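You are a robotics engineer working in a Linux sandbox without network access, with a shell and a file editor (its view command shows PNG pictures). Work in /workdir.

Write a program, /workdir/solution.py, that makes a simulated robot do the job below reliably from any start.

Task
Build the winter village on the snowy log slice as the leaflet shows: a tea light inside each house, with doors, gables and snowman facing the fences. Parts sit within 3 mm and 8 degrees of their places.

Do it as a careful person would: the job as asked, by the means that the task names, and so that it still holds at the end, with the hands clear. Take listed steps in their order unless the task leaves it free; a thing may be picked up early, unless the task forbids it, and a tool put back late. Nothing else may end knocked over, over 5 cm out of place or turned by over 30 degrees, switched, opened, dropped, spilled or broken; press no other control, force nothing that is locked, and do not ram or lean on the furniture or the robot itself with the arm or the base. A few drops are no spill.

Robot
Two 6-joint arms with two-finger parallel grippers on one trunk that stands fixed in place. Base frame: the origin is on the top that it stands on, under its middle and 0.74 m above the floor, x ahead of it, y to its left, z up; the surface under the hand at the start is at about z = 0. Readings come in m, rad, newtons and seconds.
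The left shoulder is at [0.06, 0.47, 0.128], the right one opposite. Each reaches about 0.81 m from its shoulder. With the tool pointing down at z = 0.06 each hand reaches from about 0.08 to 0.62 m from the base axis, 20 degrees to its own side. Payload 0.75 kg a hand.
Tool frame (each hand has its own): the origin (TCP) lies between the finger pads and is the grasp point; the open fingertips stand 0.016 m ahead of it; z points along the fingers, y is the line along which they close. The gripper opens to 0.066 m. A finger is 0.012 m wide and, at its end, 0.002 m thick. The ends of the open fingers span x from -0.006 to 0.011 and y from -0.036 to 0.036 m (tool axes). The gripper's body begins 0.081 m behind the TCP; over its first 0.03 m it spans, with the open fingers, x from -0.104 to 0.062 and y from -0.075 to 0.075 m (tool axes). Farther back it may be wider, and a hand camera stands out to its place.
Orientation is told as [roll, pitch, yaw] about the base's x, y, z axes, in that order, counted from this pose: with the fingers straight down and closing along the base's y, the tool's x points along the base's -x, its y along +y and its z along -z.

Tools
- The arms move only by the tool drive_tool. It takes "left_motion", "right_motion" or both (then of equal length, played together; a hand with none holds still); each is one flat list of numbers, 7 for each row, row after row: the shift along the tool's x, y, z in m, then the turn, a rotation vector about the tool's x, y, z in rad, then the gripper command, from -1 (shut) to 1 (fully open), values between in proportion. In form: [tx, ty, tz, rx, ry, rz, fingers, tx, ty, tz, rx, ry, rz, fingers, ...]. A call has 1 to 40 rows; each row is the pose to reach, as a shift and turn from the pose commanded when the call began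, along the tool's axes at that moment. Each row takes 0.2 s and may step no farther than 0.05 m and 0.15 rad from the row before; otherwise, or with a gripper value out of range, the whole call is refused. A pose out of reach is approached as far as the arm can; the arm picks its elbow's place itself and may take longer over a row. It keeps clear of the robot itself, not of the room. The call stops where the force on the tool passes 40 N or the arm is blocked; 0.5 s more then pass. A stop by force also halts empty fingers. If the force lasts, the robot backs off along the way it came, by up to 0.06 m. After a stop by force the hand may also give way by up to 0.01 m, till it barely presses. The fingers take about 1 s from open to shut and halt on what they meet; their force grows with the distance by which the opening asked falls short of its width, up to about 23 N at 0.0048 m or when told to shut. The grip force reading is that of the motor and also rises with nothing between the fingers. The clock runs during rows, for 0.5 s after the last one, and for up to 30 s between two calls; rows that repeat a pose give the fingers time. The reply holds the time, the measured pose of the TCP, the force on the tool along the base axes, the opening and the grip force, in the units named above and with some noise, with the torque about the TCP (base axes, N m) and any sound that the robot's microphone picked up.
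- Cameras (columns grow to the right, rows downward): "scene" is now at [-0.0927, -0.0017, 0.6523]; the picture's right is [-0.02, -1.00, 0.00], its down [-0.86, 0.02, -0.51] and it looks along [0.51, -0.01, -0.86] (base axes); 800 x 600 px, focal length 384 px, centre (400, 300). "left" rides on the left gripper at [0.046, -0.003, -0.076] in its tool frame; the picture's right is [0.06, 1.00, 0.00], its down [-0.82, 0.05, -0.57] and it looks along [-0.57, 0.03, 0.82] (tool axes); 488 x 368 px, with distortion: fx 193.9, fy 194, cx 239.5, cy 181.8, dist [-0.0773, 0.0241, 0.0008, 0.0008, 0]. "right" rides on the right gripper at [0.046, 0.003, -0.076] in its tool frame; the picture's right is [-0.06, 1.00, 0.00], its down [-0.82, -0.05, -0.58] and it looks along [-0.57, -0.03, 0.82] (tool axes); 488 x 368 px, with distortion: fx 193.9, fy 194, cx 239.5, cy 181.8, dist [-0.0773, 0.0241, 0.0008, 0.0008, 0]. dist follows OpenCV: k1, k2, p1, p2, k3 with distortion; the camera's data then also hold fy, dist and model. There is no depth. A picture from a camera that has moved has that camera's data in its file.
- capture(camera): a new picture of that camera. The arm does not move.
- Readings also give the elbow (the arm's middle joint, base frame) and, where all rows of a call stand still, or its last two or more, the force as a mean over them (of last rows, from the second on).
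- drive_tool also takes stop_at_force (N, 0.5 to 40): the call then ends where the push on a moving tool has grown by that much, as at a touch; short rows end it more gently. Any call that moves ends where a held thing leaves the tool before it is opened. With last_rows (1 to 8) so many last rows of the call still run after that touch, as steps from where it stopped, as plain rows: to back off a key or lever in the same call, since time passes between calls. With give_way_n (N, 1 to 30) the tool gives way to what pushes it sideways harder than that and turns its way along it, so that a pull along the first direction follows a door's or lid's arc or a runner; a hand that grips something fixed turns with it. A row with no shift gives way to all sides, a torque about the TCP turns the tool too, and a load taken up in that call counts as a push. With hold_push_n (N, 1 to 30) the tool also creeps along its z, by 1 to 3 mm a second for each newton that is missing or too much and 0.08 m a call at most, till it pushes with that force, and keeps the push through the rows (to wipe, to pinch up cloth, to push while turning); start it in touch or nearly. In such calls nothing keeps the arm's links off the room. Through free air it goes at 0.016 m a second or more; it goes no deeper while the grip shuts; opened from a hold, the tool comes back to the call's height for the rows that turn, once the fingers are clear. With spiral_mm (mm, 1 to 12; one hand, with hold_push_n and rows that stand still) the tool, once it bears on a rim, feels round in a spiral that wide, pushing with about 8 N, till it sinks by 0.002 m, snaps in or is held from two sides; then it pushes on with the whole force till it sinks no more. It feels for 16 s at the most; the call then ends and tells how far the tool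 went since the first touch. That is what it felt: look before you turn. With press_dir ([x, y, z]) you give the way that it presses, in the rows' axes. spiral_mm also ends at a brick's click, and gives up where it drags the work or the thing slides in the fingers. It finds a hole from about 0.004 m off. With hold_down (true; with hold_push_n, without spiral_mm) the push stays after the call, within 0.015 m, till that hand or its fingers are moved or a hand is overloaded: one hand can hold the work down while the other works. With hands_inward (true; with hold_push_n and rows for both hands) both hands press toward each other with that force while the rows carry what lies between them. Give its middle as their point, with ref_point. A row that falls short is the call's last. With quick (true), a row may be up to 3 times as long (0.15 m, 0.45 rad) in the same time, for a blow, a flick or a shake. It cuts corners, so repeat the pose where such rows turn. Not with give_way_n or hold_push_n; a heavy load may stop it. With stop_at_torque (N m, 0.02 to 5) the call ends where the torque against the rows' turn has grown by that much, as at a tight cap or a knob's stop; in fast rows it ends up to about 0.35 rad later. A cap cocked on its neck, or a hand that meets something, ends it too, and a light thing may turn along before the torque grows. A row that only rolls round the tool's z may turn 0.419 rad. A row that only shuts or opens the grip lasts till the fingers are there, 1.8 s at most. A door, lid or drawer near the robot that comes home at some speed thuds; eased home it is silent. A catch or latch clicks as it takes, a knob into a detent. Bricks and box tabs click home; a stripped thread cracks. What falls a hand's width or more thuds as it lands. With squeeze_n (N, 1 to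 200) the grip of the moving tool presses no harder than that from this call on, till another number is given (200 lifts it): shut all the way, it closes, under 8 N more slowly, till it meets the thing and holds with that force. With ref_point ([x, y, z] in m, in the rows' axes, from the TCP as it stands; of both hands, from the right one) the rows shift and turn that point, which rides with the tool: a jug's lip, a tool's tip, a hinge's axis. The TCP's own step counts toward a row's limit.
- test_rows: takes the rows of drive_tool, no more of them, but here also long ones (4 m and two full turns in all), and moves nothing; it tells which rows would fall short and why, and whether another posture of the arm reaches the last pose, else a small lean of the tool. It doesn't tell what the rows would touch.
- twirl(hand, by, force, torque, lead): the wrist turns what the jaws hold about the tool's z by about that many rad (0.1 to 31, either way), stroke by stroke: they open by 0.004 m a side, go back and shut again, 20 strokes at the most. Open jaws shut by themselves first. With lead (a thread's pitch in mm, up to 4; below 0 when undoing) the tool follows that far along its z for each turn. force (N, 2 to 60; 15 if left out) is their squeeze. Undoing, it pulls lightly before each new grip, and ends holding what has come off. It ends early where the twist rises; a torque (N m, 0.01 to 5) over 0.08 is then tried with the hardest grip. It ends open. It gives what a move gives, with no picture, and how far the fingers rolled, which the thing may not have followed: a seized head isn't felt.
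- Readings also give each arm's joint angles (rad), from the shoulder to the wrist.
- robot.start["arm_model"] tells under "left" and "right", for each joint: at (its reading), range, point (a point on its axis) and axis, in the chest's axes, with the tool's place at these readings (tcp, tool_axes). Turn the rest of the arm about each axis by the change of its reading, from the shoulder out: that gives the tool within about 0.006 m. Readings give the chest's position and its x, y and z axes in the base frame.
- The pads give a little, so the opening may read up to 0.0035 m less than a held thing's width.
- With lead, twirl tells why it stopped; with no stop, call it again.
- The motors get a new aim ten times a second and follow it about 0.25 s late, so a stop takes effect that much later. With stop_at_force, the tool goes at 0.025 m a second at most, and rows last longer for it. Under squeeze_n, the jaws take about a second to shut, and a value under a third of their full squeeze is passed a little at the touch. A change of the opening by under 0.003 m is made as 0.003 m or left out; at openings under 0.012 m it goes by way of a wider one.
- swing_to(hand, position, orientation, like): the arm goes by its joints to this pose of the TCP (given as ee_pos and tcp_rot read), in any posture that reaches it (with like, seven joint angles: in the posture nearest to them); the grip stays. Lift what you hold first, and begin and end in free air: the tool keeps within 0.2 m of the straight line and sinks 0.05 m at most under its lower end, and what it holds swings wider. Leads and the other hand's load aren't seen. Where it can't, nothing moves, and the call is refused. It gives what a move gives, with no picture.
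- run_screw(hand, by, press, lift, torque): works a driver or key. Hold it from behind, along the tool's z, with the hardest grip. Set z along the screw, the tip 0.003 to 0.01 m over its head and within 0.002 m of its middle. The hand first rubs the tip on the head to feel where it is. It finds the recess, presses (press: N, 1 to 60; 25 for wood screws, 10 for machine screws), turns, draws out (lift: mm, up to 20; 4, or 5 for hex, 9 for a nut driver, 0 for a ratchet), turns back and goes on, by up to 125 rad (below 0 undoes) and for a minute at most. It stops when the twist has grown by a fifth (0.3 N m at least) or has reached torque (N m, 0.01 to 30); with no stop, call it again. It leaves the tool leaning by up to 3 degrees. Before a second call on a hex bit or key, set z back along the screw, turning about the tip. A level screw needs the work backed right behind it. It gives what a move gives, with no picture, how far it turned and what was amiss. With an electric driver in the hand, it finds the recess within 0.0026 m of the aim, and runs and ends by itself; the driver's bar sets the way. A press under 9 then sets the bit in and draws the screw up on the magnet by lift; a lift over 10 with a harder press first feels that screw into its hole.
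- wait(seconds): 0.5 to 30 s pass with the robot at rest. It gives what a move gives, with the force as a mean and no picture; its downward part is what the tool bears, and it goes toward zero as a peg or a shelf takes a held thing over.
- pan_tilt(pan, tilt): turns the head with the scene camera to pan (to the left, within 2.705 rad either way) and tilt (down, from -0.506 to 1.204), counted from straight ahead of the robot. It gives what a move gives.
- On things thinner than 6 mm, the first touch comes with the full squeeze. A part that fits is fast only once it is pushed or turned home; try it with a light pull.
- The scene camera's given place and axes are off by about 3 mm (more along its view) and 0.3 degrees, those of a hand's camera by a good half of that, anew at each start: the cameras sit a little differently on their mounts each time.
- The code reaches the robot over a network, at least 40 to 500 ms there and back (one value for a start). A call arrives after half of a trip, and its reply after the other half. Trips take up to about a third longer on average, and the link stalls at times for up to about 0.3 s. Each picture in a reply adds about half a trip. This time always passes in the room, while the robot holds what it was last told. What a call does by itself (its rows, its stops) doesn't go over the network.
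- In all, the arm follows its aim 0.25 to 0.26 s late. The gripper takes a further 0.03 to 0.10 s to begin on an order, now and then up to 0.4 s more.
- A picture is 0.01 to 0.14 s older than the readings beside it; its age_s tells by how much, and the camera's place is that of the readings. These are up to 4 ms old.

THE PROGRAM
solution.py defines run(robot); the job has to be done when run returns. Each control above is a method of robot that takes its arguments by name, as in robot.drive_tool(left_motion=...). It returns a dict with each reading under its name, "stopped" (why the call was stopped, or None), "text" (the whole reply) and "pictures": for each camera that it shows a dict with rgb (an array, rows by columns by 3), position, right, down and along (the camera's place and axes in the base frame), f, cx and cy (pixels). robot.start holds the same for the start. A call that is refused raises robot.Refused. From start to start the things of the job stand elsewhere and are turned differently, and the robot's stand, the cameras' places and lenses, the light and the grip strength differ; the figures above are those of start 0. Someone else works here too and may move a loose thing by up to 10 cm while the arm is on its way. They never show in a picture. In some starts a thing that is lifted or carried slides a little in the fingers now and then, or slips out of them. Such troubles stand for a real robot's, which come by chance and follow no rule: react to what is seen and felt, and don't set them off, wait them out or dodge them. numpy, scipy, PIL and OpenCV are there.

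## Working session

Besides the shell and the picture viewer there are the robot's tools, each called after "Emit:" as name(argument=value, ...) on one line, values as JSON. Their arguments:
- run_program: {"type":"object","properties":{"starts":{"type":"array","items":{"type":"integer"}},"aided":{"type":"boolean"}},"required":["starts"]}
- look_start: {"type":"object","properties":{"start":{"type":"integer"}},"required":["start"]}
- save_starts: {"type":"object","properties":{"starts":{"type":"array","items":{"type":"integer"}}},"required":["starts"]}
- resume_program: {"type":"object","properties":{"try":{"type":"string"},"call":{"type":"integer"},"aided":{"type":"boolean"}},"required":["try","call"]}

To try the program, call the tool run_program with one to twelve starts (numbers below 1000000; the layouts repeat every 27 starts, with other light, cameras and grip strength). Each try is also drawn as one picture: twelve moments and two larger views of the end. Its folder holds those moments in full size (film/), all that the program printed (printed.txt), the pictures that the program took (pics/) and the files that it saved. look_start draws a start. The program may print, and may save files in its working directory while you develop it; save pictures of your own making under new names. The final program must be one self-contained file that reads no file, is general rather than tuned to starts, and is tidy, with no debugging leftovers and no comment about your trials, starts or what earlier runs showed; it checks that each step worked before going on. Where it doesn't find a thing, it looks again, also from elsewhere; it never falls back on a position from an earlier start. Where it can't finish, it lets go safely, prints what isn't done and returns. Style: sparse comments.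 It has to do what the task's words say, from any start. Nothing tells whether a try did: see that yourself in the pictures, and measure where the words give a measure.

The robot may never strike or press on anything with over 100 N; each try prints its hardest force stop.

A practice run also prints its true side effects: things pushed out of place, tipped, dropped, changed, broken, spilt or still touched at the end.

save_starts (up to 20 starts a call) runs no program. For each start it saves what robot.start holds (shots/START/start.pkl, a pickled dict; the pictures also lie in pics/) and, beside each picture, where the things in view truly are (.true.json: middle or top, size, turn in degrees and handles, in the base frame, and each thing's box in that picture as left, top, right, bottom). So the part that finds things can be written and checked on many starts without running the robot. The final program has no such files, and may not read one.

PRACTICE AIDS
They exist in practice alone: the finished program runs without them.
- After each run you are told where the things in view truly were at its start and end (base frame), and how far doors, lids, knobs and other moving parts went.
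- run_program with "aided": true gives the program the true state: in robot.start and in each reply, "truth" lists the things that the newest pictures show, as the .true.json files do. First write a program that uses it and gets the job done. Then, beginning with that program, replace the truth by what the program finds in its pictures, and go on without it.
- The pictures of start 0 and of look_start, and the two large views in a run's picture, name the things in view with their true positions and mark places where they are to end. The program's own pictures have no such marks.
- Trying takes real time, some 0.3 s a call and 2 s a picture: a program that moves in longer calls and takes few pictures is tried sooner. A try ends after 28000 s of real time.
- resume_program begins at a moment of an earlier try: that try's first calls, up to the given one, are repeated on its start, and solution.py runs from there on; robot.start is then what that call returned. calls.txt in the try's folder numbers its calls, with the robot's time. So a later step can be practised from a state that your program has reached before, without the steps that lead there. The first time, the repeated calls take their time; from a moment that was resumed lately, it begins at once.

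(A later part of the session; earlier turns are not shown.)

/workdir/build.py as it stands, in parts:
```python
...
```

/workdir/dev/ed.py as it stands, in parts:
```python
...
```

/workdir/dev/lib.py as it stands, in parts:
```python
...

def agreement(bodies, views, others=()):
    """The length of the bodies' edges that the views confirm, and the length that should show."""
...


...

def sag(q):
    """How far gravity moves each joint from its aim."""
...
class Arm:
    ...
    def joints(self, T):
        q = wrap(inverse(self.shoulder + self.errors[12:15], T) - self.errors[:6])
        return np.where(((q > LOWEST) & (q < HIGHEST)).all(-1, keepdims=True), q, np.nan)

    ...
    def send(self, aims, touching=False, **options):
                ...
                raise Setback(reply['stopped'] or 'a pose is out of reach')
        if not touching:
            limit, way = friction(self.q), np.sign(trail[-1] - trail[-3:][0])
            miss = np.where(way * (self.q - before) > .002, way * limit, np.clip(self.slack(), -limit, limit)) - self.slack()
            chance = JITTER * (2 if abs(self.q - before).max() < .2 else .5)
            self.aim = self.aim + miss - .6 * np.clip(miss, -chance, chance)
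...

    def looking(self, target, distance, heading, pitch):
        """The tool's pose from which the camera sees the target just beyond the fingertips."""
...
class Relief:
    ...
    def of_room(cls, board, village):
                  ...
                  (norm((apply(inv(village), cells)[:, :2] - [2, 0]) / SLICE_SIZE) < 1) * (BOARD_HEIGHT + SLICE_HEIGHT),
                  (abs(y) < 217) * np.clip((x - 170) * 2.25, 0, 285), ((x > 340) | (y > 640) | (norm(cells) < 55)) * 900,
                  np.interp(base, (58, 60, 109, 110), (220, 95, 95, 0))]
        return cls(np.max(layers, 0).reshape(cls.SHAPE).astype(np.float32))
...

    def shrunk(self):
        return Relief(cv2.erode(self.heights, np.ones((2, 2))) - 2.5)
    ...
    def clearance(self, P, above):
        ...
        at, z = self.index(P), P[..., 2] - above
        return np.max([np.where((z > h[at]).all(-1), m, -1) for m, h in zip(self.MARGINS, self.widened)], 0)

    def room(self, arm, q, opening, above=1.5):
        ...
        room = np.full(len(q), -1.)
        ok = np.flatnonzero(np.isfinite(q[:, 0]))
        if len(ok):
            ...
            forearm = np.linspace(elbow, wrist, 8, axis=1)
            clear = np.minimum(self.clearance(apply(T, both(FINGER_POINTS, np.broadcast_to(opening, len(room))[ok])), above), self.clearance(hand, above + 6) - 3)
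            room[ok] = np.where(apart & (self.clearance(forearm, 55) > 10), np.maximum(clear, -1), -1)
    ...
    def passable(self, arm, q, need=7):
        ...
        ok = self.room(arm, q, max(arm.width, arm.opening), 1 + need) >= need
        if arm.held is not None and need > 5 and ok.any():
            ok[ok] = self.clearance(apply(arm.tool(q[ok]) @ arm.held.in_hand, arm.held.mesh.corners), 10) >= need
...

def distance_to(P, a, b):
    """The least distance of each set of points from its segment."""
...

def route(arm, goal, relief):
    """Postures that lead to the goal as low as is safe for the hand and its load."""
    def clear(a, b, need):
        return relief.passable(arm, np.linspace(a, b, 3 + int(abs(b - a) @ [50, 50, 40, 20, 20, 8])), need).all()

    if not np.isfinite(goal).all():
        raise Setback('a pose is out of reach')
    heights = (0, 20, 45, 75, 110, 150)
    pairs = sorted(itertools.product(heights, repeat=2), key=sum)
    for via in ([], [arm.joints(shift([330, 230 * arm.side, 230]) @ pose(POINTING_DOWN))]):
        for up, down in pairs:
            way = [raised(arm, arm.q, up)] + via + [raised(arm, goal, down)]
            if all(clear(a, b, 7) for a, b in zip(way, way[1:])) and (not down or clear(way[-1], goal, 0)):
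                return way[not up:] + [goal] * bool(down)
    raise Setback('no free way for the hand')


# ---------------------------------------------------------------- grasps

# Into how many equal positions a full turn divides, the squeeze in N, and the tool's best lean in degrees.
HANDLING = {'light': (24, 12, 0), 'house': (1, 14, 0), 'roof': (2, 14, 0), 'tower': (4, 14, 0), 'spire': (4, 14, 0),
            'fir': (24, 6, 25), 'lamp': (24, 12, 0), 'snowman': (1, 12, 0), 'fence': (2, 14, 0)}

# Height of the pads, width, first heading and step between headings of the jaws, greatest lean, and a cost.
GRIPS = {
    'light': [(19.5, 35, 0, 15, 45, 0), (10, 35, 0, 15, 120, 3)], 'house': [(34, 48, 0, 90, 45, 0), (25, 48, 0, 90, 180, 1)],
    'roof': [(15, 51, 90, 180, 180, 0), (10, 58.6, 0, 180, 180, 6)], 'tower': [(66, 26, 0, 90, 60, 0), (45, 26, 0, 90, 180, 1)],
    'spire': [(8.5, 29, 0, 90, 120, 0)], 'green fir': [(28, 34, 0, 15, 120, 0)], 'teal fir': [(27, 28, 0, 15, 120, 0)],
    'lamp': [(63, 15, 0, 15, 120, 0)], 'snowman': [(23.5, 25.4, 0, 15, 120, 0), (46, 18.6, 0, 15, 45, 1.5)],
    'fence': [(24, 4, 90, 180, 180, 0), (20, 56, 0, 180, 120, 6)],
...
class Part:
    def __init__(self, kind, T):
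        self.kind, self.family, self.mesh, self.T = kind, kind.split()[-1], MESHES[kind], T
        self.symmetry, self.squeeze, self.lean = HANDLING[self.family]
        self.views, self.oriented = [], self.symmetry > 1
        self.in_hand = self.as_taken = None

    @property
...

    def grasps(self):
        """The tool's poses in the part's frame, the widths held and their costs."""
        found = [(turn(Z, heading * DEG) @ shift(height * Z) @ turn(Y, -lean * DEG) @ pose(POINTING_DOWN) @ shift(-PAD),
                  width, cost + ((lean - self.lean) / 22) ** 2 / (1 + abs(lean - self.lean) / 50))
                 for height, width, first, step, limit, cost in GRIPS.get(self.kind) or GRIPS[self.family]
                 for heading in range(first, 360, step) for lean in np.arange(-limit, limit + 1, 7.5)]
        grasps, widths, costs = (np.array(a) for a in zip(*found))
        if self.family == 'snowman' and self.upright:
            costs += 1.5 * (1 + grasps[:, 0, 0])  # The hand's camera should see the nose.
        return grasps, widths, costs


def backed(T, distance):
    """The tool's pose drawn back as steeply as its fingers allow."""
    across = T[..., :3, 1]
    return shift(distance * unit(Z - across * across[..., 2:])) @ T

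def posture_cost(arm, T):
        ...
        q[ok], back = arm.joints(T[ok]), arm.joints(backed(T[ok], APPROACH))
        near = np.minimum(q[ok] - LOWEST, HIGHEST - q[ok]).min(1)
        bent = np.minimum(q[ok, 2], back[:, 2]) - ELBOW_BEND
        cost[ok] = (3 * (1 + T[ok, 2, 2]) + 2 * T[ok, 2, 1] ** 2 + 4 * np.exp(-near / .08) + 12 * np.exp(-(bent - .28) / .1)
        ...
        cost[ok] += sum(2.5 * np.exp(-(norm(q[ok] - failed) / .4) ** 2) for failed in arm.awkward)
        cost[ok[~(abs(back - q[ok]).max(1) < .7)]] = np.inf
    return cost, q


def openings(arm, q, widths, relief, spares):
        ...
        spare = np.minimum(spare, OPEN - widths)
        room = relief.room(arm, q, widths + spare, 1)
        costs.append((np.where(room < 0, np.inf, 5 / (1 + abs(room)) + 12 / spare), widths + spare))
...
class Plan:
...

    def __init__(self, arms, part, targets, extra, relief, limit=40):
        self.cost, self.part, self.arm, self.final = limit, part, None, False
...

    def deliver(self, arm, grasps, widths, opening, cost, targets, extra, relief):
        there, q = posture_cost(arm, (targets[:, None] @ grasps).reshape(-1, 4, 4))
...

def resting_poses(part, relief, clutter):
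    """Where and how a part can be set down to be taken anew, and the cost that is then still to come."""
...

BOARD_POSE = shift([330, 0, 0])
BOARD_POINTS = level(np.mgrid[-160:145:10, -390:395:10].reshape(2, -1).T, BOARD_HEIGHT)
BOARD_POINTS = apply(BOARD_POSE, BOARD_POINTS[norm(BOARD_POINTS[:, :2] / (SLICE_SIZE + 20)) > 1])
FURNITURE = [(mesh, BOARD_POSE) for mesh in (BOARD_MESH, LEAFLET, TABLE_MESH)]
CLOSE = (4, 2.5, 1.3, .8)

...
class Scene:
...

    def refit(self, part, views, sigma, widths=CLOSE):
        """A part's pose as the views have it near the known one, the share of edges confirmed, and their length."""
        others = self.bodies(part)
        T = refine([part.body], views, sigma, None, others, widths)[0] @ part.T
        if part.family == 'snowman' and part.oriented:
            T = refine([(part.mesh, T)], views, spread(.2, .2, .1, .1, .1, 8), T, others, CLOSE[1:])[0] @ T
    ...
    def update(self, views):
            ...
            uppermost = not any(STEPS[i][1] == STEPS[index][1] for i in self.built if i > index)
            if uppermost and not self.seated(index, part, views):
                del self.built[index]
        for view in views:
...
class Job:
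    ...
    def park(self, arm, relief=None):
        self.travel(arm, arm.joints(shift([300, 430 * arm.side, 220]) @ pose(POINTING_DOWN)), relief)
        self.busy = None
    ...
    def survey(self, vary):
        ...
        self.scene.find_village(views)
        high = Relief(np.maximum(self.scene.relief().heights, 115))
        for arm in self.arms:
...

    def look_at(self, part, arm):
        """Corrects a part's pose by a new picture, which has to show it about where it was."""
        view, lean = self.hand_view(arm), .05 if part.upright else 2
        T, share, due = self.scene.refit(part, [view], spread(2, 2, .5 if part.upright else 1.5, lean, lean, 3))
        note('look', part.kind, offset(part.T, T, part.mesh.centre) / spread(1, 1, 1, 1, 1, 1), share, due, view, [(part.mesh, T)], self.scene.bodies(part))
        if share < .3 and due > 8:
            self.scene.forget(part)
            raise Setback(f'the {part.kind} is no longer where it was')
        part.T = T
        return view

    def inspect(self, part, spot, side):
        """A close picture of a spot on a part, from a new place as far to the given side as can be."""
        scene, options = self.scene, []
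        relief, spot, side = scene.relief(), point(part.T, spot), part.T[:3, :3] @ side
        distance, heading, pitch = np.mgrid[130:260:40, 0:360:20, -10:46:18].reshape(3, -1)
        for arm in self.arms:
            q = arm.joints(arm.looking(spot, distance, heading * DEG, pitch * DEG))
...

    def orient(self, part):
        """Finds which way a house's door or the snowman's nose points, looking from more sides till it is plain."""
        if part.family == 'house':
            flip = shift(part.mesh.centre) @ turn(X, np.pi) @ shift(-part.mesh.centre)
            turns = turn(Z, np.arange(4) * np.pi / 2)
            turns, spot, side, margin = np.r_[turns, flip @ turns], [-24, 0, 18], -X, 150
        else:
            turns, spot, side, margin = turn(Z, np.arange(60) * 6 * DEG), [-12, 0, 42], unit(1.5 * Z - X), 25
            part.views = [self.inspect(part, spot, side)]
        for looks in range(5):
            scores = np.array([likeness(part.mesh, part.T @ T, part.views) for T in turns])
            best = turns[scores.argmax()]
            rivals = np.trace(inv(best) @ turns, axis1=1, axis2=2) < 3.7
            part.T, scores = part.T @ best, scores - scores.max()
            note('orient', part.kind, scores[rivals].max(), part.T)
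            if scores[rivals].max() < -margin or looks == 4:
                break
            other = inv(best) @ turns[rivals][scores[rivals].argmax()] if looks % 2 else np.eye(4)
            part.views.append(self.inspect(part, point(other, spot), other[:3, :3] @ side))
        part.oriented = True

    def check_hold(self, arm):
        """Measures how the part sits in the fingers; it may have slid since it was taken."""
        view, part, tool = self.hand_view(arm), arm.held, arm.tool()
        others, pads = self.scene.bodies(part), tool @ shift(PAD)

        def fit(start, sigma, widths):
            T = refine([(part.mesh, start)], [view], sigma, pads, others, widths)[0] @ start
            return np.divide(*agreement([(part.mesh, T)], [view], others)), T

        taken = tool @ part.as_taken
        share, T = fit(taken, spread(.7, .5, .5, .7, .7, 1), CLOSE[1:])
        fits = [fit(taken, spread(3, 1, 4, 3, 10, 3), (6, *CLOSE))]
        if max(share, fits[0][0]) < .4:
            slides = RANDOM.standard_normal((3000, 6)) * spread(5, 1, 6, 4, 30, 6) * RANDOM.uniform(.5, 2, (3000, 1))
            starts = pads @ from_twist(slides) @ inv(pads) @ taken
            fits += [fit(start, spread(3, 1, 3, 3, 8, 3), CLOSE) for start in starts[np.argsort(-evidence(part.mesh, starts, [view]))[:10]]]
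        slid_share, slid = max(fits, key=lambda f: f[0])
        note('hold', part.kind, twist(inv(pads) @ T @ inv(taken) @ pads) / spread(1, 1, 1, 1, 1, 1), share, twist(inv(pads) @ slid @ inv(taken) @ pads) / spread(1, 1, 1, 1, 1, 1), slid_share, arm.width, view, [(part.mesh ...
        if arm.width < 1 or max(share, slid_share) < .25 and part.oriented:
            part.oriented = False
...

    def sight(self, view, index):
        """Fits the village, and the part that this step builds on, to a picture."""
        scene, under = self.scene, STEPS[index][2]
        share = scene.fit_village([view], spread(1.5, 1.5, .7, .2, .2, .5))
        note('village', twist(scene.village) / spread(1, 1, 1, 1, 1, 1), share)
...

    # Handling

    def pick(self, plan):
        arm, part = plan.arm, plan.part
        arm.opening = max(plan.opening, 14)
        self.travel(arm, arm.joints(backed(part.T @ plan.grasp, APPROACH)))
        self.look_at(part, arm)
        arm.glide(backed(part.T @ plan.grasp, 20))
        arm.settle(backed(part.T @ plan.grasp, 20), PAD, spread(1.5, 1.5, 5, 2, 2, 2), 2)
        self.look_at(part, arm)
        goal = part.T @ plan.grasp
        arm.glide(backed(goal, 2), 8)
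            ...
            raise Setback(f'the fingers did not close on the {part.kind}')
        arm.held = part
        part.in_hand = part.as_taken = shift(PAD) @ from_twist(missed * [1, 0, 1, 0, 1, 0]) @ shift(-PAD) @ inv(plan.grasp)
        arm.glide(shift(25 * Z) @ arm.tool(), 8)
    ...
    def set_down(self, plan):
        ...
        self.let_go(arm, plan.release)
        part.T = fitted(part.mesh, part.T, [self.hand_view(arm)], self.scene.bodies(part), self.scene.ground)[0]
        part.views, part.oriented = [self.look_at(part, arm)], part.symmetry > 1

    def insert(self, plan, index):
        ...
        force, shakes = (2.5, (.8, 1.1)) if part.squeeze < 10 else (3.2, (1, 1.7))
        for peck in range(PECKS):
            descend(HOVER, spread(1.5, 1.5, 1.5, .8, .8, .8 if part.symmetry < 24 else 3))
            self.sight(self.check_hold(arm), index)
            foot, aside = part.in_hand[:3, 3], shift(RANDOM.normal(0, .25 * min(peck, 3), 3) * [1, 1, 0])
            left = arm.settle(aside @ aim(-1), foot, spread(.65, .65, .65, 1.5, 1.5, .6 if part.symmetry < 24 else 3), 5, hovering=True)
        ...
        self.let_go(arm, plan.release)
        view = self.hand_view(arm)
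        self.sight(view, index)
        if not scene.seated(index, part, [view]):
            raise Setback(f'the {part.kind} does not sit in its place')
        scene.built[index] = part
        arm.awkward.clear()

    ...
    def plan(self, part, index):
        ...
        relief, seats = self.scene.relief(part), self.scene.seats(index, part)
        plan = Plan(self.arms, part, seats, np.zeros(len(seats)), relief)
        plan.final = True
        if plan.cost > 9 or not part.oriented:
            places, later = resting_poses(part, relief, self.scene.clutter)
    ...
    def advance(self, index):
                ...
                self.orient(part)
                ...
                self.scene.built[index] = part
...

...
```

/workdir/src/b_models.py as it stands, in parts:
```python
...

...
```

View /workdir/pics/ov.jpg

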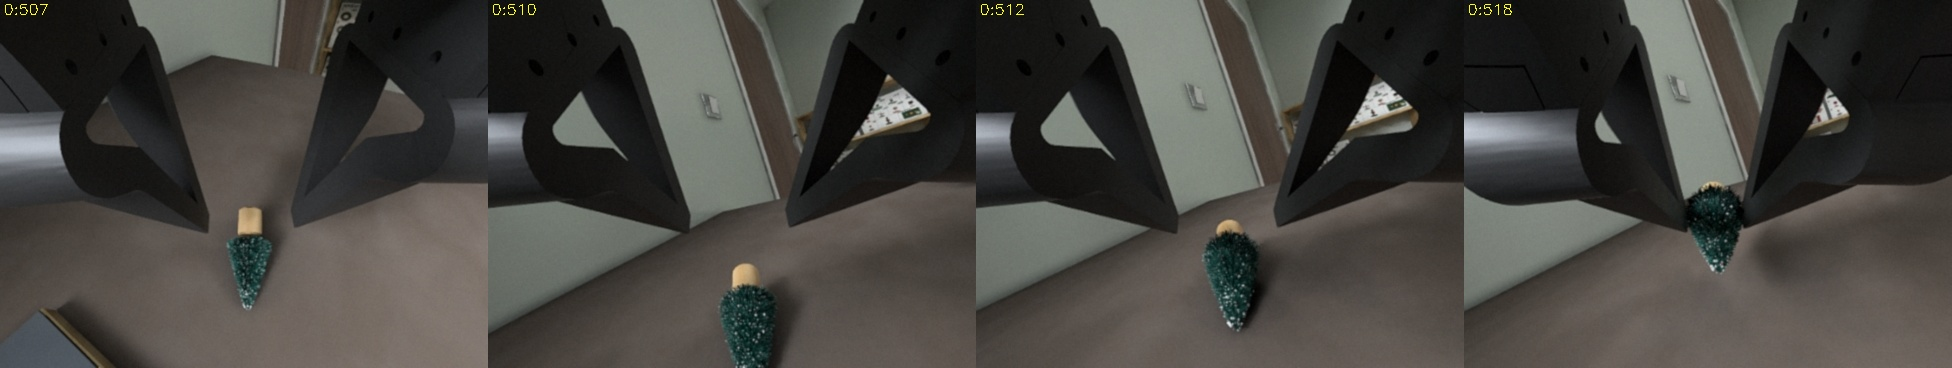

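```bash
cd /workdir/dev; python - <<'E'
from ed import *
# ---- models
ed('b',"""BOARD_X, BOARD_Y = (-170, 150), (-400, 400)
""","""BOARD_POSE, BOARD_X, BOARD_Y = shift([330, 0, 0]), (-170, 150), (-400, 400)
""","""LEAFLET = Mesh(moved(block(WHITE, (0, 3), (-215, 215), (0, 304)), shift([173, 0, 0]) @ turn(Y, 24 * DEG)), trust=0)
""","""LEAFLET_POSE = shift([173, 0, 0]) @ turn(Y, 24 * DEG)
LEAFLET = Mesh(moved(block(WHITE, (0, 3), (-215, 215), (0, 304)), LEAFLET_POSE), trust=0)
# Middle and half size of what overhangs the table: the leaflet, and the window from its sill up.
OVERHANGS = (LEAFLET_POSE @ shift([8, 0, 152]), (10, 211, 154)), (shift([350, 330, 556]), (42, 460, 400))
""")
ed('g',"BOARD_POSE = shift([330, 0, 0])\n","")
# ---- arm
ed('d',"""def sag(q):""","""def leeway(q):
    \"\"\"How far the joints are from their limits, and the hand's back from the forearm.\"\"\"
    wrist = np.interp(abs(q[..., 5]), (2.4, 2.8), (2.07, 1.8)) - q[..., 4]
    return np.minimum(np.minimum(q - LOWEST, HIGHEST - q).min(-1), wrist)


def sag(q):""",
"return np.where(((q > LOWEST) & (q < HIGHEST)).all(-1, keepdims=True), q, np.nan)","return np.where(leeway(q)[..., None] > 0, q, np.nan)",
"""        if not touching:
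""","""        if not touching:
            if norm(reply[self.name + '_wrist_force']) > 18:
                raise Setback('the hand has met something')
""",
"""    def looking(self,""","""    def pointing_down(self, x, y, z):
        return self.joints(shift([x, y * self.side, z]) @ pose(POINTING_DOWN))

    def looking(self,""")
# ---- space
ed('e',"""(abs(y) < 217) * np.clip((x - 170) * 2.25, 0, 285), ((x > 340) | (y > 640) | (norm(cells) < 55)) * 900,
                  np.interp(""","""(abs(y) < 170) * np.clip((x - 170) * 2.25, 0, 285), within((170, 350), (-211, 211)) * 4,
                  ((x > 340) | (y > 640) | (norm(cells) < 55)) * 900, np.interp(""",
"""    def shrunk(self):""","""    def flooded(self):
        \"\"\"As if a tall part might stand anywhere.\"\"\"
        return Relief(np.maximum(self.heights, 110))

    def shrunk(self):""",
"""        return np.max([np.where((z > h[at]).all(-1), m, -1) for m, h in zip(self.MARGINS, self.widened)], 0)
""","""        margin = np.max([np.where((z > h[at]).all(-1), m, -1) for m, h in zip(self.MARGINS, self.widened)], 0)
        return np.clip(gap_to_overhangs(P) - above / 2, -1, margin)
""",
"ok = np.flatnonzero(np.isfinite(q[:, 0]))","ok = np.flatnonzero(leeway(q) > -.05)",
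"""            front = hand[:, HAND_POINTS[:, 2] > -150]
            apart = np.minimum(distance_to(front, arm.shoulder[None], elbow) - 20, distance_to(front, elbow, wrist)) > 30
""","""            apart = distance_to(hand[:, HAND_POINTS[:, 2] > -150], arm.shoulder[None], elbow) > 50
            fingers = apply(T, both(FINGER_POINTS, np.broadcast_to(opening, len(room))[ok]))
""","self.clearance(apply(T, both(FINGER_POINTS, np.broadcast_to(opening, len(room))[ok])), above)","self.clearance(fingers, above)",
"need > 5 and ok.any()","need and ok.any()",
"""def distance_to(P, a, b):""","""def gap_to_overhangs(P):
    gap, far = np.full(P.shape[:-1], 99.), P[..., 0] > 460
    for T, half in OVERHANGS:
        gap[far] = np.minimum(gap[far], norm(np.maximum(abs(apply(inv(BOARD_POSE @ T), P[far])) - half, 0)))
    return gap.min(-1)


def distance_to(P, a, b):""")
between('e',"def route(",None,'''def route(arm, goal, relief):
    """Postures that lead to the goal: up, across and down, else by random detours."""
    def clear(a, b, need=7, grace=0, among=relief):
        return among.passable(arm, np.linspace(a, b, 4 + int(abs(b - a) @ [50, 50, 40, 20, 20, 8]))[grace:], need).all()

    if not np.isfinite(goal).all():
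        raise Setback('a pose is out of reach')
    starts, ends = ([[q, raised(arm, q, height)] for height in (0, 20, 45, 75, 110, 150)] for q in (arm.q, goal))
    starts = [way for way in starts if clear(*way, 0, 2)] or starts[:3]
    ends = [way for way in ends if clear(*way, 0)]
    for among in (relief.flooded(), relief):
        for up, down in sorted(np.ndindex(len(starts), len(ends)), key=sum):
            if clear(starts[up][1], ends[down][1], among=among):
                return starts[up][1:] + ends[down][::-1]
    trees, home = (starts[-2:], ends[-2:]), arm.pointing_down(330, 300, 230)
    for attempt in range(400 if ends else 0):
        mine, other = trees[attempt % 2], trees[1 - attempt % 2]
        way = mine[RANDOM.integers(len(mine))]
        q = way[-1] + RANDOM.random() * RANDOM.uniform(.3, 1, 6) * (home - way[-1]) + RANDOM.normal(0, .08, 6)
        if clear(q, q) and clear(way[-1], q, 1 if len(way) == 2 else 7, attempt // 100):
            mine.append(way + [q])
            nearest = min(other, key=lambda way: norm(way[-1] - q) + (len(way) == 2))
            if clear(q, nearest[-1]):
                start, end = (nearest, mine[-1]) if attempt % 2 else (mine[-1], nearest)
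                return start[1:] + end[::-1]
    raise Setback('no free way for the hand')


''')
# ---- grasps
ed('f',"""# Into how many equal positions a full turn divides, the squeeze in N, and the tool's best lean in degrees.
HANDLING = {'light': (24, 12, 0), 'house': (1, 14, 0), 'roof': (2, 14, 0), 'tower': (4, 14, 0), 'spire': (4, 14, 0),
            'fir': (24, 6, 25), 'lamp': (24, 12, 0), 'snowman': (1, 12, 0), 'fence': (2, 14, 0)}
""","""# Into how many equal positions a full turn divides, the squeeze in N, and the tool's best lean and its latitude in degrees.
HANDLING = {'light': (24, 12, 0, 22), 'house': (1, 14, 0, 22), 'roof': (2, 14, 0, 22), 'tower': (4, 14, 0, 22),
            'spire': (4, 14, 0, 22), 'fir': (24, 6, 37, 14), 'lamp': (24, 12, 30, 14), 'snowman': (1, 12, 12, 22),
            'fence': (2, 14, 0, 22)}
""","self.symmetry, self.squeeze, self.lean = HANDLING[self.family]","self.symmetry, self.squeeze, self.lean, self.latitude = HANDLING[self.family]",
"""        self.views, self.oriented = [], self.symmetry > 1
        self.in_hand = self.as_taken = None
""","""        self.views, self.oriented, self.doubts = [], self.symmetry > 1, 0
        self.in_hand = self.as_taken = self.width = None
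""","'lamp': [(63, 15,","'lamp': [(62, 16,","'green fir': [(28, 34,","'green fir': [(28, 35,")
between('f',"    def grasps(self):","def backed(",'''    def grasps(self):
        """The tool's poses in the part's frame, the widths held and their costs. What lies may be taken by the very tips."""
        found = [(turn(Z, heading * DEG) @ shift(height * Z) @ turn(Y, -lean * DEG) @ pose(POINTING_DOWN) @ shift(-PAD - short * Z),
                  width, cost + .8 * short)
                 for height, width, first, step, limit, cost in GRIPS.get(self.kind) or GRIPS[self.family]
                 for heading in range(first, 360, step) for lean in np.arange(-limit, limit + 1, 7.5)
                 for short in ((0, 5) if self.T[2, 2] < .5 else (0,))]
        return (np.array(a) for a in zip(*found))

    def blindness(self, grasps):
        """A cost for grasps in which the hand's camera sees the foot, or the snowman's nose, less well."""
        off = abs(np.arctan2(-grasps[:, 2, 0], -grasps[:, 2, 2]) / DEG - self.lean)
        return (off / self.latitude) ** 2 / (1 + off / 50) + 1.5 * (self.family == 'snowman') * (1 + grasps[:, 0, 0])


''')
ed('f',"""        near = np.minimum(q[ok] - LOWEST, HIGHEST - q[ok]).min(1)
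""","""        near = np.minimum(leeway(q[ok]), leeway(back) + .05)
""","""        cost[ok[~(abs(back - q[ok]).max(1) < .7)]] = np.inf
""","""        cost[ok[~(abs(back - q[ok]).max(1) < .7)]] = np.inf
        far = np.flatnonzero((cost < np.inf) & (T[:, 0, 3] > 440))
        cost[far[gap_to_overhangs(apply(backed(T[far], APPROACH), HAND_POINTS)) < 9]] = np.inf
""")
between('f',"    def __init__(self, arms, part, targets, extra, relief, limit=40):","    def deliver(",'''    def __init__(self, arms, part, targets, extra, relief, limit, final=False):
        self.cost, self.part, self.arm, self.final = limit, part, None, final
        care = 1 if final else .2
        if part.in_hand is not None:
            arm, grasp = next(arm for arm in arms if arm.held is part), inv(part.in_hand)[None]
            width = np.array([min(arm.width + 1, OPEN - 2)])
            self.deliver(arm, grasp, width, width, care * part.blindness(grasp), targets, extra, relief.shrunk())
            return
        grasps, widths, own = part.grasps()
        tips = apply(part.T @ grasps, both(FINGER_TIP, widths + 8))
        own = own + care * part.blindness(grasps) + 6 * np.exp(-np.maximum(tips[..., 2] - relief.height(tips), 0).min(1) / 2)
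        for arm in arms:
            cost, q = posture_cost(arm, part.T @ grasps)
            ok = np.flatnonzero(cost + own < self.cost)
            tight, opening = openings(arm, q[ok], widths[ok], relief, (8, 12, 22))
            cost = (cost + own)[ok] + tight
            ok, cost, opening = (a[cost < self.cost] for a in (ok, cost, opening))
            self.deliver(arm, grasps[ok], widths[ok], opening, cost, targets, extra, relief)

''')
ed('b',"HAND_POINTS = np.r_","FINGER_TIP = FINGER.corners[FINGER.corners[:, 2] > 16]\nHAND_POINTS = np.r_")
ed('f',"room = relief.room(arm, q, widths + spare, 1)","room = relief.room(arm, q, widths + spare, .5)")
between('f',"def resting_poses(",None,'''def prospects(arms, part, poses):
    """How awkward it would be to take a part from each of these poses so that it can then be stood up."""
    grasps, _, own = part.grasps()
    own = (own + .2 * part.blindness(grasps))[grasps[:, 2, 2] < -.55]
    tools = (poses[:, None] @ grasps[grasps[:, 2, 2] < -.55]).reshape(-1, 4, 4)
    return np.min([posture_cost(arm, tools)[0].reshape(len(poses), -1) + own for arm in arms], (0, 2), initial=20)


def resting_poses(arms, part, relief, clutter):
    """Where and how a part can be set down to be taken anew, and the cost that is then still to come."""
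    attitudes = [np.eye(4)] * (part.family not in ('lamp', 'fence'))
    if part.T[2, 2] < .5 or not attitudes:
        sides = {24: [0], 2: [0, 2]}.get(part.symmetry, range(4))
        attitudes += [turn(Y, LYING.get(part.family, 90) * DEG) @ turn(Z, k * np.pi / 2) for k in sides]
    poses, costs = [], []
    for attitude in attitudes:
        corners, standing = apply(attitude, part.mesh.corners), attitude[2, 2] > .5
        middle = point(attitude, part.mesh.centre) * [1, 1, 0] + corners[:, 2].min() * Z
        spots, cost = free_spots(relief, clutter, norm((corners - middle)[:, :2]).max(), 8 if standing else 4)
        poses.append((shift(spots)[:, None] @ turn(Z, np.arange(18) * 20 * DEG) @ shift(-middle) @ attitude).reshape(-1, 4, 4))
        costs.append(np.repeat(cost, 18) + (6 if standing else 17 + prospects(arms, part, poses[-1])))
    return np.concatenate(poses), np.concatenate(costs)


''')
# ---- vision
ed('c',"def agreement(",'''def likely_poses(mesh, T, view, frame, sigma):
    """Those of many poses, strewn around T in a frame, that suit the picture's colours best."""
    changes = RANDOM.standard_normal((3000, 6)) * sigma * RANDOM.uniform(.5, 2, (3000, 1))
    poses = frame @ from_twist(changes) @ inv(frame) @ T
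    return poses[np.argsort(-evidence(mesh, poses, [view]))[:8]]


def agreement(''')
# ---- scene
ed('g',"""    def refit(self, part, views, sigma, widths=CLOSE):""","""    def register(self, view):
        \"\"\"Corrects a view's pose by the slice.\"\"\"
        M = refine(self.slice(), [view], SIGHTING, self.village, [p.body for p in self.parts], CLOSE)[0]
        view.T = inv(M) @ view.T

    def refit(self, part, views, sigma, widths=CLOSE, start=None):""",
"""        others = self.bodies(part)
        T = refine([part.body], views, sigma, None, others, widths)[0] @ part.T
""","""        others, T = self.bodies(part), part.T if start is None else start
        T = refine([(part.mesh, T)], views, sigma, None, others, widths)[0] @ T
""","CLOSE = (4, 2.5, 1.3, .8)","CLOSE, SIGHTING = (4, 2.5, 1.3, .8), spread(1.5, 1.5, .7, .2, .2, .5)",
"""            if uppermost and not self.seated(index, part, views):
""","""            if uppermost and part.doubts < 2 and not self.seated(index, part, views):
                part.doubts += 1
""")
# ---- job
ed('h',"self.travel(arm, arm.joints(shift([300, 430 * arm.side, 220]) @ pose(POINTING_DOWN)), relief)","self.travel(arm, arm.pointing_down(300, 430, 220), relief)",
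"high = Relief(np.maximum(self.scene.relief().heights, 115))","high = self.scene.relief().flooded()",
"scene.fit_village([view], spread(1.5, 1.5, .7, .2, .2, .5))","scene.fit_village([view], SIGHTING)")
between('h',"    def look_at(","    def inspect(",'''    def look_at(self, part, arm):
        """Corrects a part's pose by a new picture, which has to show it about where it was."""
        scene, view, lean = self.scene, self.hand_view(arm), .05 if part.upright else 2
        sigma = spread(2, 2, .4, lean, lean, 3)
        fits = [scene.refit(part, [view], sigma)]
        if fits[0][1] < .66:
            starts = likely_poses(*part.body, view, shift(part.centre), spread(8, 8, 0, 4 * int(lean), 4 * int(lean), 15))
            fits += [scene.refit(part, [view], sigma, start=start) for start in starts]
        T, share, due = max(fits, key=lambda fit: fit[1] * min(1, fit[2] / fits[0][2]) + .1 * (fit is fits[0]))
        note('look', part.kind, offset(part.T, T, part.mesh.centre) / spread(1, 1, 1, 1, 1, 1), fits[0][1], share, due, view, [(part.mesh, T)], self.scene.bodies(part))
        if share < (.24 if part.symmetry == 24 else .33) and due > 8:
            scene.forget(part)
            raise Setback(f'the {part.kind} is no longer where it was')
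        part.T = T
        return view

''')
between('h',"    def orient(","    def sight(",'''    def orient(self, part):
        """Finds which way a house's door or the snowman's nose points, looking closely from more sides till it is plain."""
        if part.family == 'house':
            flip = shift(part.mesh.centre) @ turn(X, np.pi) @ shift(-part.mesh.centre)
            turns = turn(Z, np.arange(4) * np.pi / 2)
            turns, spot, side, margin = np.r_[turns, flip @ turns], [-24, 0, 18], unit(.5 * Z - X), 250
        else:
            turns, spot, side, margin = turn(Z, np.arange(60) * 6 * DEG), [-12, 0, 42], unit(1.5 * Z - X), 25
        close = []
        for looks in range(6):
            scores = np.array([likeness(part.mesh, part.T @ T, close or part.views) for T in turns])
            best = turns[scores.argmax()]
            rivals = np.trace(inv(best) @ turns, axis1=1, axis2=2) < 3.7
            part.T, scores = part.T @ best, scores - scores.max()
            note('orient', part.kind, scores[rivals].max(), part.T)
            if close and scores[rivals].max() < -margin or looks == 5:
                break
            other = inv(best) @ turns[rivals][scores[rivals].argmax()] if looks in (2, 4) else np.eye(4)
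            before, view = part.T, self.inspect(part, point(other, spot), other[:3, :3] @ side)
            close = [view] if differ(before, part.T, part) else close + [view]
        part.views, part.oriented = close, True
        if part.family == 'snowman':
            part.T = self.scene.refit(part, close[-1:], SIGHTING, ())[0]

    def check_hold(self, arm):
        """Measures how the part sits in the fingers; it may have slid since it was taken."""
        view, part, tool = self.hand_view(arm), arm.held, arm.tool()
        others, pads, taken = self.scene.bodies(part), tool @ shift(PAD), tool @ part.as_taken
        least = .85 * agreement([(part.mesh, taken)], [view], others)[1]

        def fit(start, sigma, widths):
            T = refine([(part.mesh, start)], [view], sigma, pads, others, widths)[0] @ start
            found, due = agreement([(part.mesh, T)], [view], others)
            return found / max(due, least) - norm(twist(inv(pads) @ T @ inv(taken) @ pads) / spread(300, 50, 300, 200, 700, 200)), T

        share, T = fit(taken, spread(.7, .5, .5, .7, .7, 1), CLOSE[1:])
        fits = [fit(taken, spread(3, 1, 4, 3, 10, 3), (6, *CLOSE))]
        if max(share, fits[0][0]) < .45:
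            starts = likely_poses(part.mesh, taken, view, pads, spread(4, 1, 5, 4, 25, 5))
            swings = pads @ turn(Y, np.array([-20, -10, 10, 20]) * DEG) @ inv(pads) @ taken
            fits += [fit(start, spread(3, 1, 3, 3, 8, 3), CLOSE) for start in (*starts, *swings)]
        slid_share, slid = max(fits, key=lambda f: f[0])
        note('hold', part.kind, twist(inv(pads) @ T @ inv(taken) @ pads) / spread(1, 1, 1, 1, 1, 1), share, twist(inv(pads) @ slid @ inv(taken) @ pads) / spread(1, 1, 1, 1, 1, 1), slid_share, arm.width, view, [(part.mesh, T if slid_share < share + .08 else slid)], others)
        if arm.width < 1 or part.oriented and (max(share, slid_share) < .22 or abs(arm.width - part.width) > 5):
            part.oriented = False
            raise Setback(f'the {part.kind} is not in the fingers as it was')
        if slid_share > max(share + .08, .25):
            T, part.as_taken = slid, rigid(inv(tool) @ slid)
        part.T = T
        if part.family == 'snowman':
            part.T = self.scene.refit(part, [view], SIGHTING, ())[0]
        part.in_hand = rigid(inv(tool) @ part.T)
        return view

''')
ed('h',"""    # Handling
""","""    def verify(self, index, part):
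        \"\"\"Counts a step as built if its part is seen to sit right; in doubt, from two more sides.\"\"\"
        scene, sides = self.scene, [unit(Z - X + Y), unit(Z - X - Y)]
        if not part.oriented:
            self.orient(part)
        while True:
            for view in part.views:
                scene.register(view)
            if scene.seated(index, part, part.views):
                scene.built[index] = part
                return True
            if not sides:
                return False
            part.views.append(self.inspect(part, part.mesh.centre, sides.pop() @ part.T[:3, :3]))

    # Handling
""","""        arm, part = plan.arm, plan.part
        arm.opening = max(plan.opening, 14)
        self.travel(arm, arm.joints(backed(part.T @ plan.grasp, APPROACH)))
        self.look_at(part, arm)
        arm.glide(backed(part.T @ plan.grasp, 20))
        arm.settle(backed(part.T @ plan.grasp, 20), PAD, spread(1.5, 1.5, 5, 2, 2, 2), 2)
        self.look_at(part, arm)
""","""        \"\"\"Takes a part, unless a close look calls for a new plan.\"\"\"
        arm, part, planned = plan.arm, plan.part, plan.part.T
        arm.opening = max(plan.opening, 14)
        self.travel(arm, arm.joints(backed(part.T @ plan.grasp, APPROACH)))
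        self.look_at(part, arm)
        if not differ(planned, part.T, part):
            arm.glide(backed(part.T @ plan.grasp, 20), 9)
            arm.settle(backed(part.T @ plan.grasp, 20), PAD, spread(1.5, 1.5, 5, 2, 2, 2), 2)
            self.look_at(part, arm)
        if differ(planned, part.T, part):
            part.views, part.oriented = [], part.symmetry > 1
            return
""","""        arm.held = part
""","""        arm.held, part.width = part, arm.width
""",
"""        part.T = fitted(part.mesh, part.T, [self.hand_view(arm)], self.scene.bodies(part), self.scene.ground)[0]
""","""        T = fitted(part.mesh, part.T, [self.hand_view(arm)], self.scene.bodies(part), self.scene.ground)[0]
        part.T = shift((self.scene.ground.height(T[:3, 3]) - apply(T, part.mesh.corners)[:, 2].min()) * Z) @ T
""",
"""        for peck in range(PECKS):
            descend(""","""        for peck in range(PECKS):
            if differ(inv(plan.grasp), part.in_hand, part):
                return arm.follow([raised(arm, arm.q, 20)], 8)
            descend(""",
"""        view = self.hand_view(arm)
        self.sight(view, index)
        if not scene.seated(index, part, [view]):
            raise Setback(f'the {part.kind} does not sit in its place')
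        scene.built[index] = part
""","""        part.views, part.oriented = [self.hand_view(arm)], part.symmetry > 1
        self.sight(part.views[0], index)
        if not self.verify(index, part):
            raise Setback(f'the {part.kind} does not sit in its place')
""",
"""        plan = Plan(self.arms, part, seats, np.zeros(len(seats)), relief)
        plan.final = True
""","""        plan = Plan(self.arms, part, seats, np.zeros(len(seats)), relief, 40, final=True)
""","resting_poses(part, relief, self.scene.clutter)","resting_poses(self.arms, part, relief, self.scene.clutter)",
"*resting_poses(arm.held,","*resting_poses(self.arms, arm.held,",
"""[0][:3, 3]) < 4
            if near and part.oriented and self.scene.seated(index, part, part.views):
                self.scene.built[index] = part
                return
""","""[0][:3, 3]) < 8
            if near and part.oriented and self.verify(index, part):
                return
""","""                        self.set_down(plan)
                self.park(arm)
""","""                        self.set_down(plan)
            with suppress(Setback):
                if arm.held:
                    self.let_go(arm, arm.width + 12)
                self.park(arm)
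""")
ed('f',"def backed(",'''def differ(A, B, part):
    """Whether two poses of a part are too far apart for one plan."""
    change = offset(np.eye(4), inv(A) @ B, part.mesh.centre)
    return norm(change[:3]) > 8 or norm(change[3:5 + (part.symmetry < 24 and part.family != 'snowman')]) > 9 * DEG


def backed(''')
E
python ../build.py dev; python names.py; cat > m12.py <<'E'
from m4 import *
for id,a,g,r in cases():
    t=time.time()
    try: w=route(a,g,r);print(id,round(time.time()-t,1),[a.tool(q)[:3,3].round().astype(int).tolist() for q in w])
    except Setback as e: print(id,e,leeway(g),time.time()-t)
E
export OMP_NUM_THREADS=1 OPENBLAS_NUM_THREADS=1; python m12.py; sed -i 's/^from sv import/from dv import/' p1.py; (python p1.py 0 7 13 > /tmp/o1 2>&1 &  python p1.py 17 23 8; wait; cat /tmp/o1)
```

```text
1787 lines
unused {'HOLE', 'run'}
unused methods []
017_start0:656 no free way for the hand -0.0623805881806605 0.022698163986206055
017_start0:692 no free way for the hand -0.058169725232584346 0.018453121185302734
017_start3:653 0.0 [[304, -40, 197], [300, -430, 220], [300, -430, 220]]
017_start3:654 0.0 [[300, -47, 246], [300, -430, 220], [300, -430, 220]]
017_start3:654 0.0 [[300, -47, 246], [300, -430, 220], [300, -430, 220]]
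017_start7:631 1.0 [[104, -132, 156], [254, -243, 207], [355, -376, 251], [404, -488, 203], [404, -488, 53]]
017_start7:632 0.8 [[105, -133, 168], [150, -165, 202], [267, -376, 274], [300, -430, 330], [300, -430, 220]]
017_start7:633 0.7 [[105, -133, 253], [258, -248, 224], [300, -430, 330], [300, -430, 220]]
017_start7:634 0.6 [[104, -132, 239], [265, -207, 202], [300, -430, 330], [300, -430, 220]]
017_start7:635 0.5 [[103, -133, 289], [254, -228, 226], [300, -430, 330], [300, -430, 220]]
017_start7:635 0.7 [[103, -133, 289], [135, -142, 267], [404, -488, 163], [404, -488, 53]]
17 3 spire:6.0 r 8/8 +22/14 | green fir:40.0 NONE
23 4 white house:24.3 l 16/15 +18/14 DOWN [416.  457.3  24. ] yaw 170.0 tilt 90.0 | white house:28.4 l 8/8 +18/14 DOWN [ 92.4 174.8  24. ] yaw 50.0 tilt 90.0 | white house:12.6 l 45/45 +18/14 | red roof:14.9 r 32/0 +8/14 DOWN [ 430. -480.    0.] yaw 80.0 tilt 0.0 | red roof:5.3 r 30/30 +15/14 | spire:6.0 r 8/8 +22/14 | snowman:18.2 r 56/45 +22/14 DOWN [ 400.2 -479.1    0. ] yaw 80.0 tilt 0.0 | snowman:3.8 r 8/8 +22/14
8 4 tea light:7.4 l 43/45 +22/14 | snowman:13.5 r 41/60 +22/14 DOWN [ 390.2 -370.9   12. ] yaw -80.0 tilt 0.0 | snowman:3.8 r 8/8 +22/14
0 3 red house:6.6 l 3/30 +18/14 | white roof:6.5 r 15/15 +8/14 | spire:6.5 r 8/8 +22/14 | teal fir:40.0 NONE
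7 4 white roof:8.4 r 35/15 +8/14 | spire:6.9 r 8/8 +12/14 | snowman:12.4 r 42/60 +22/14 DOWN [ 390.8 -369.7   12. ] yaw 20.0 tilt 0.0 | snowman:3.7 r 8/8 +22/14
13 3 teal fir:40.0 NONE
```

```bash
cd /workdir; ls; wc -l src/*.py; ls dev; ls runs | tail -20
```

```text
build.py
cache
dev
pics
runs
shots
solution.py
src
src_017
start0
summ.py
tab.py
  102 src/a_geom.py
  257 src/b_models.py
  382 src/c_vision.py
  221 src/d_arm.py
  129 src/e_space.py
  174 src/f_grasp.py
  142 src/g_scene.py
  380 src/h_job.py
 1787 total
__pycache__
c1.py
c2.py
c3.py
cache.py
cache2.py
calfit0.py
ch.py
d1.py
d2.py
d3.py
d4.py
d5.py
dry.py
dry2.py
dv.py
e1.py
e2.py
e3.py
ed.py
f2.py
f3.py
f4.py
f5.py
f6.py
f7.py
f8.py
fr.py
g1.py
g2.py
g3.py
gt.py
kin0.py
lg.sh
lib.py
m1.py
m10.py
m11.py
m12.py
m2.py
m3.py
m4.py
m5.py
m6.py
m7.py
m8.py
m9.py
meas0.py
names.py
old.py
ov.py
ovs.py
p1.py
p2.py
p3.py
r.sh
raw.py
rec.py
slicefit0.py
sv.py
t1.py
t10.py
t11.py
t2.py
t3.py
t4.py
t5.py
t6.py
t7.py
t8.py
t9.py
viz.py
x1.py
x2.py
x3.py
x4.py
x5.py
011_start1
011_start2
012_start1
012_start2
012_start3
013_start1
013_start2
013_start3
014_start1
014_start2
014_start3
015_start1
015_start2
015_start3
016_start3
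017_start0
017_start1
017_start2
017_start3
017_start7
```

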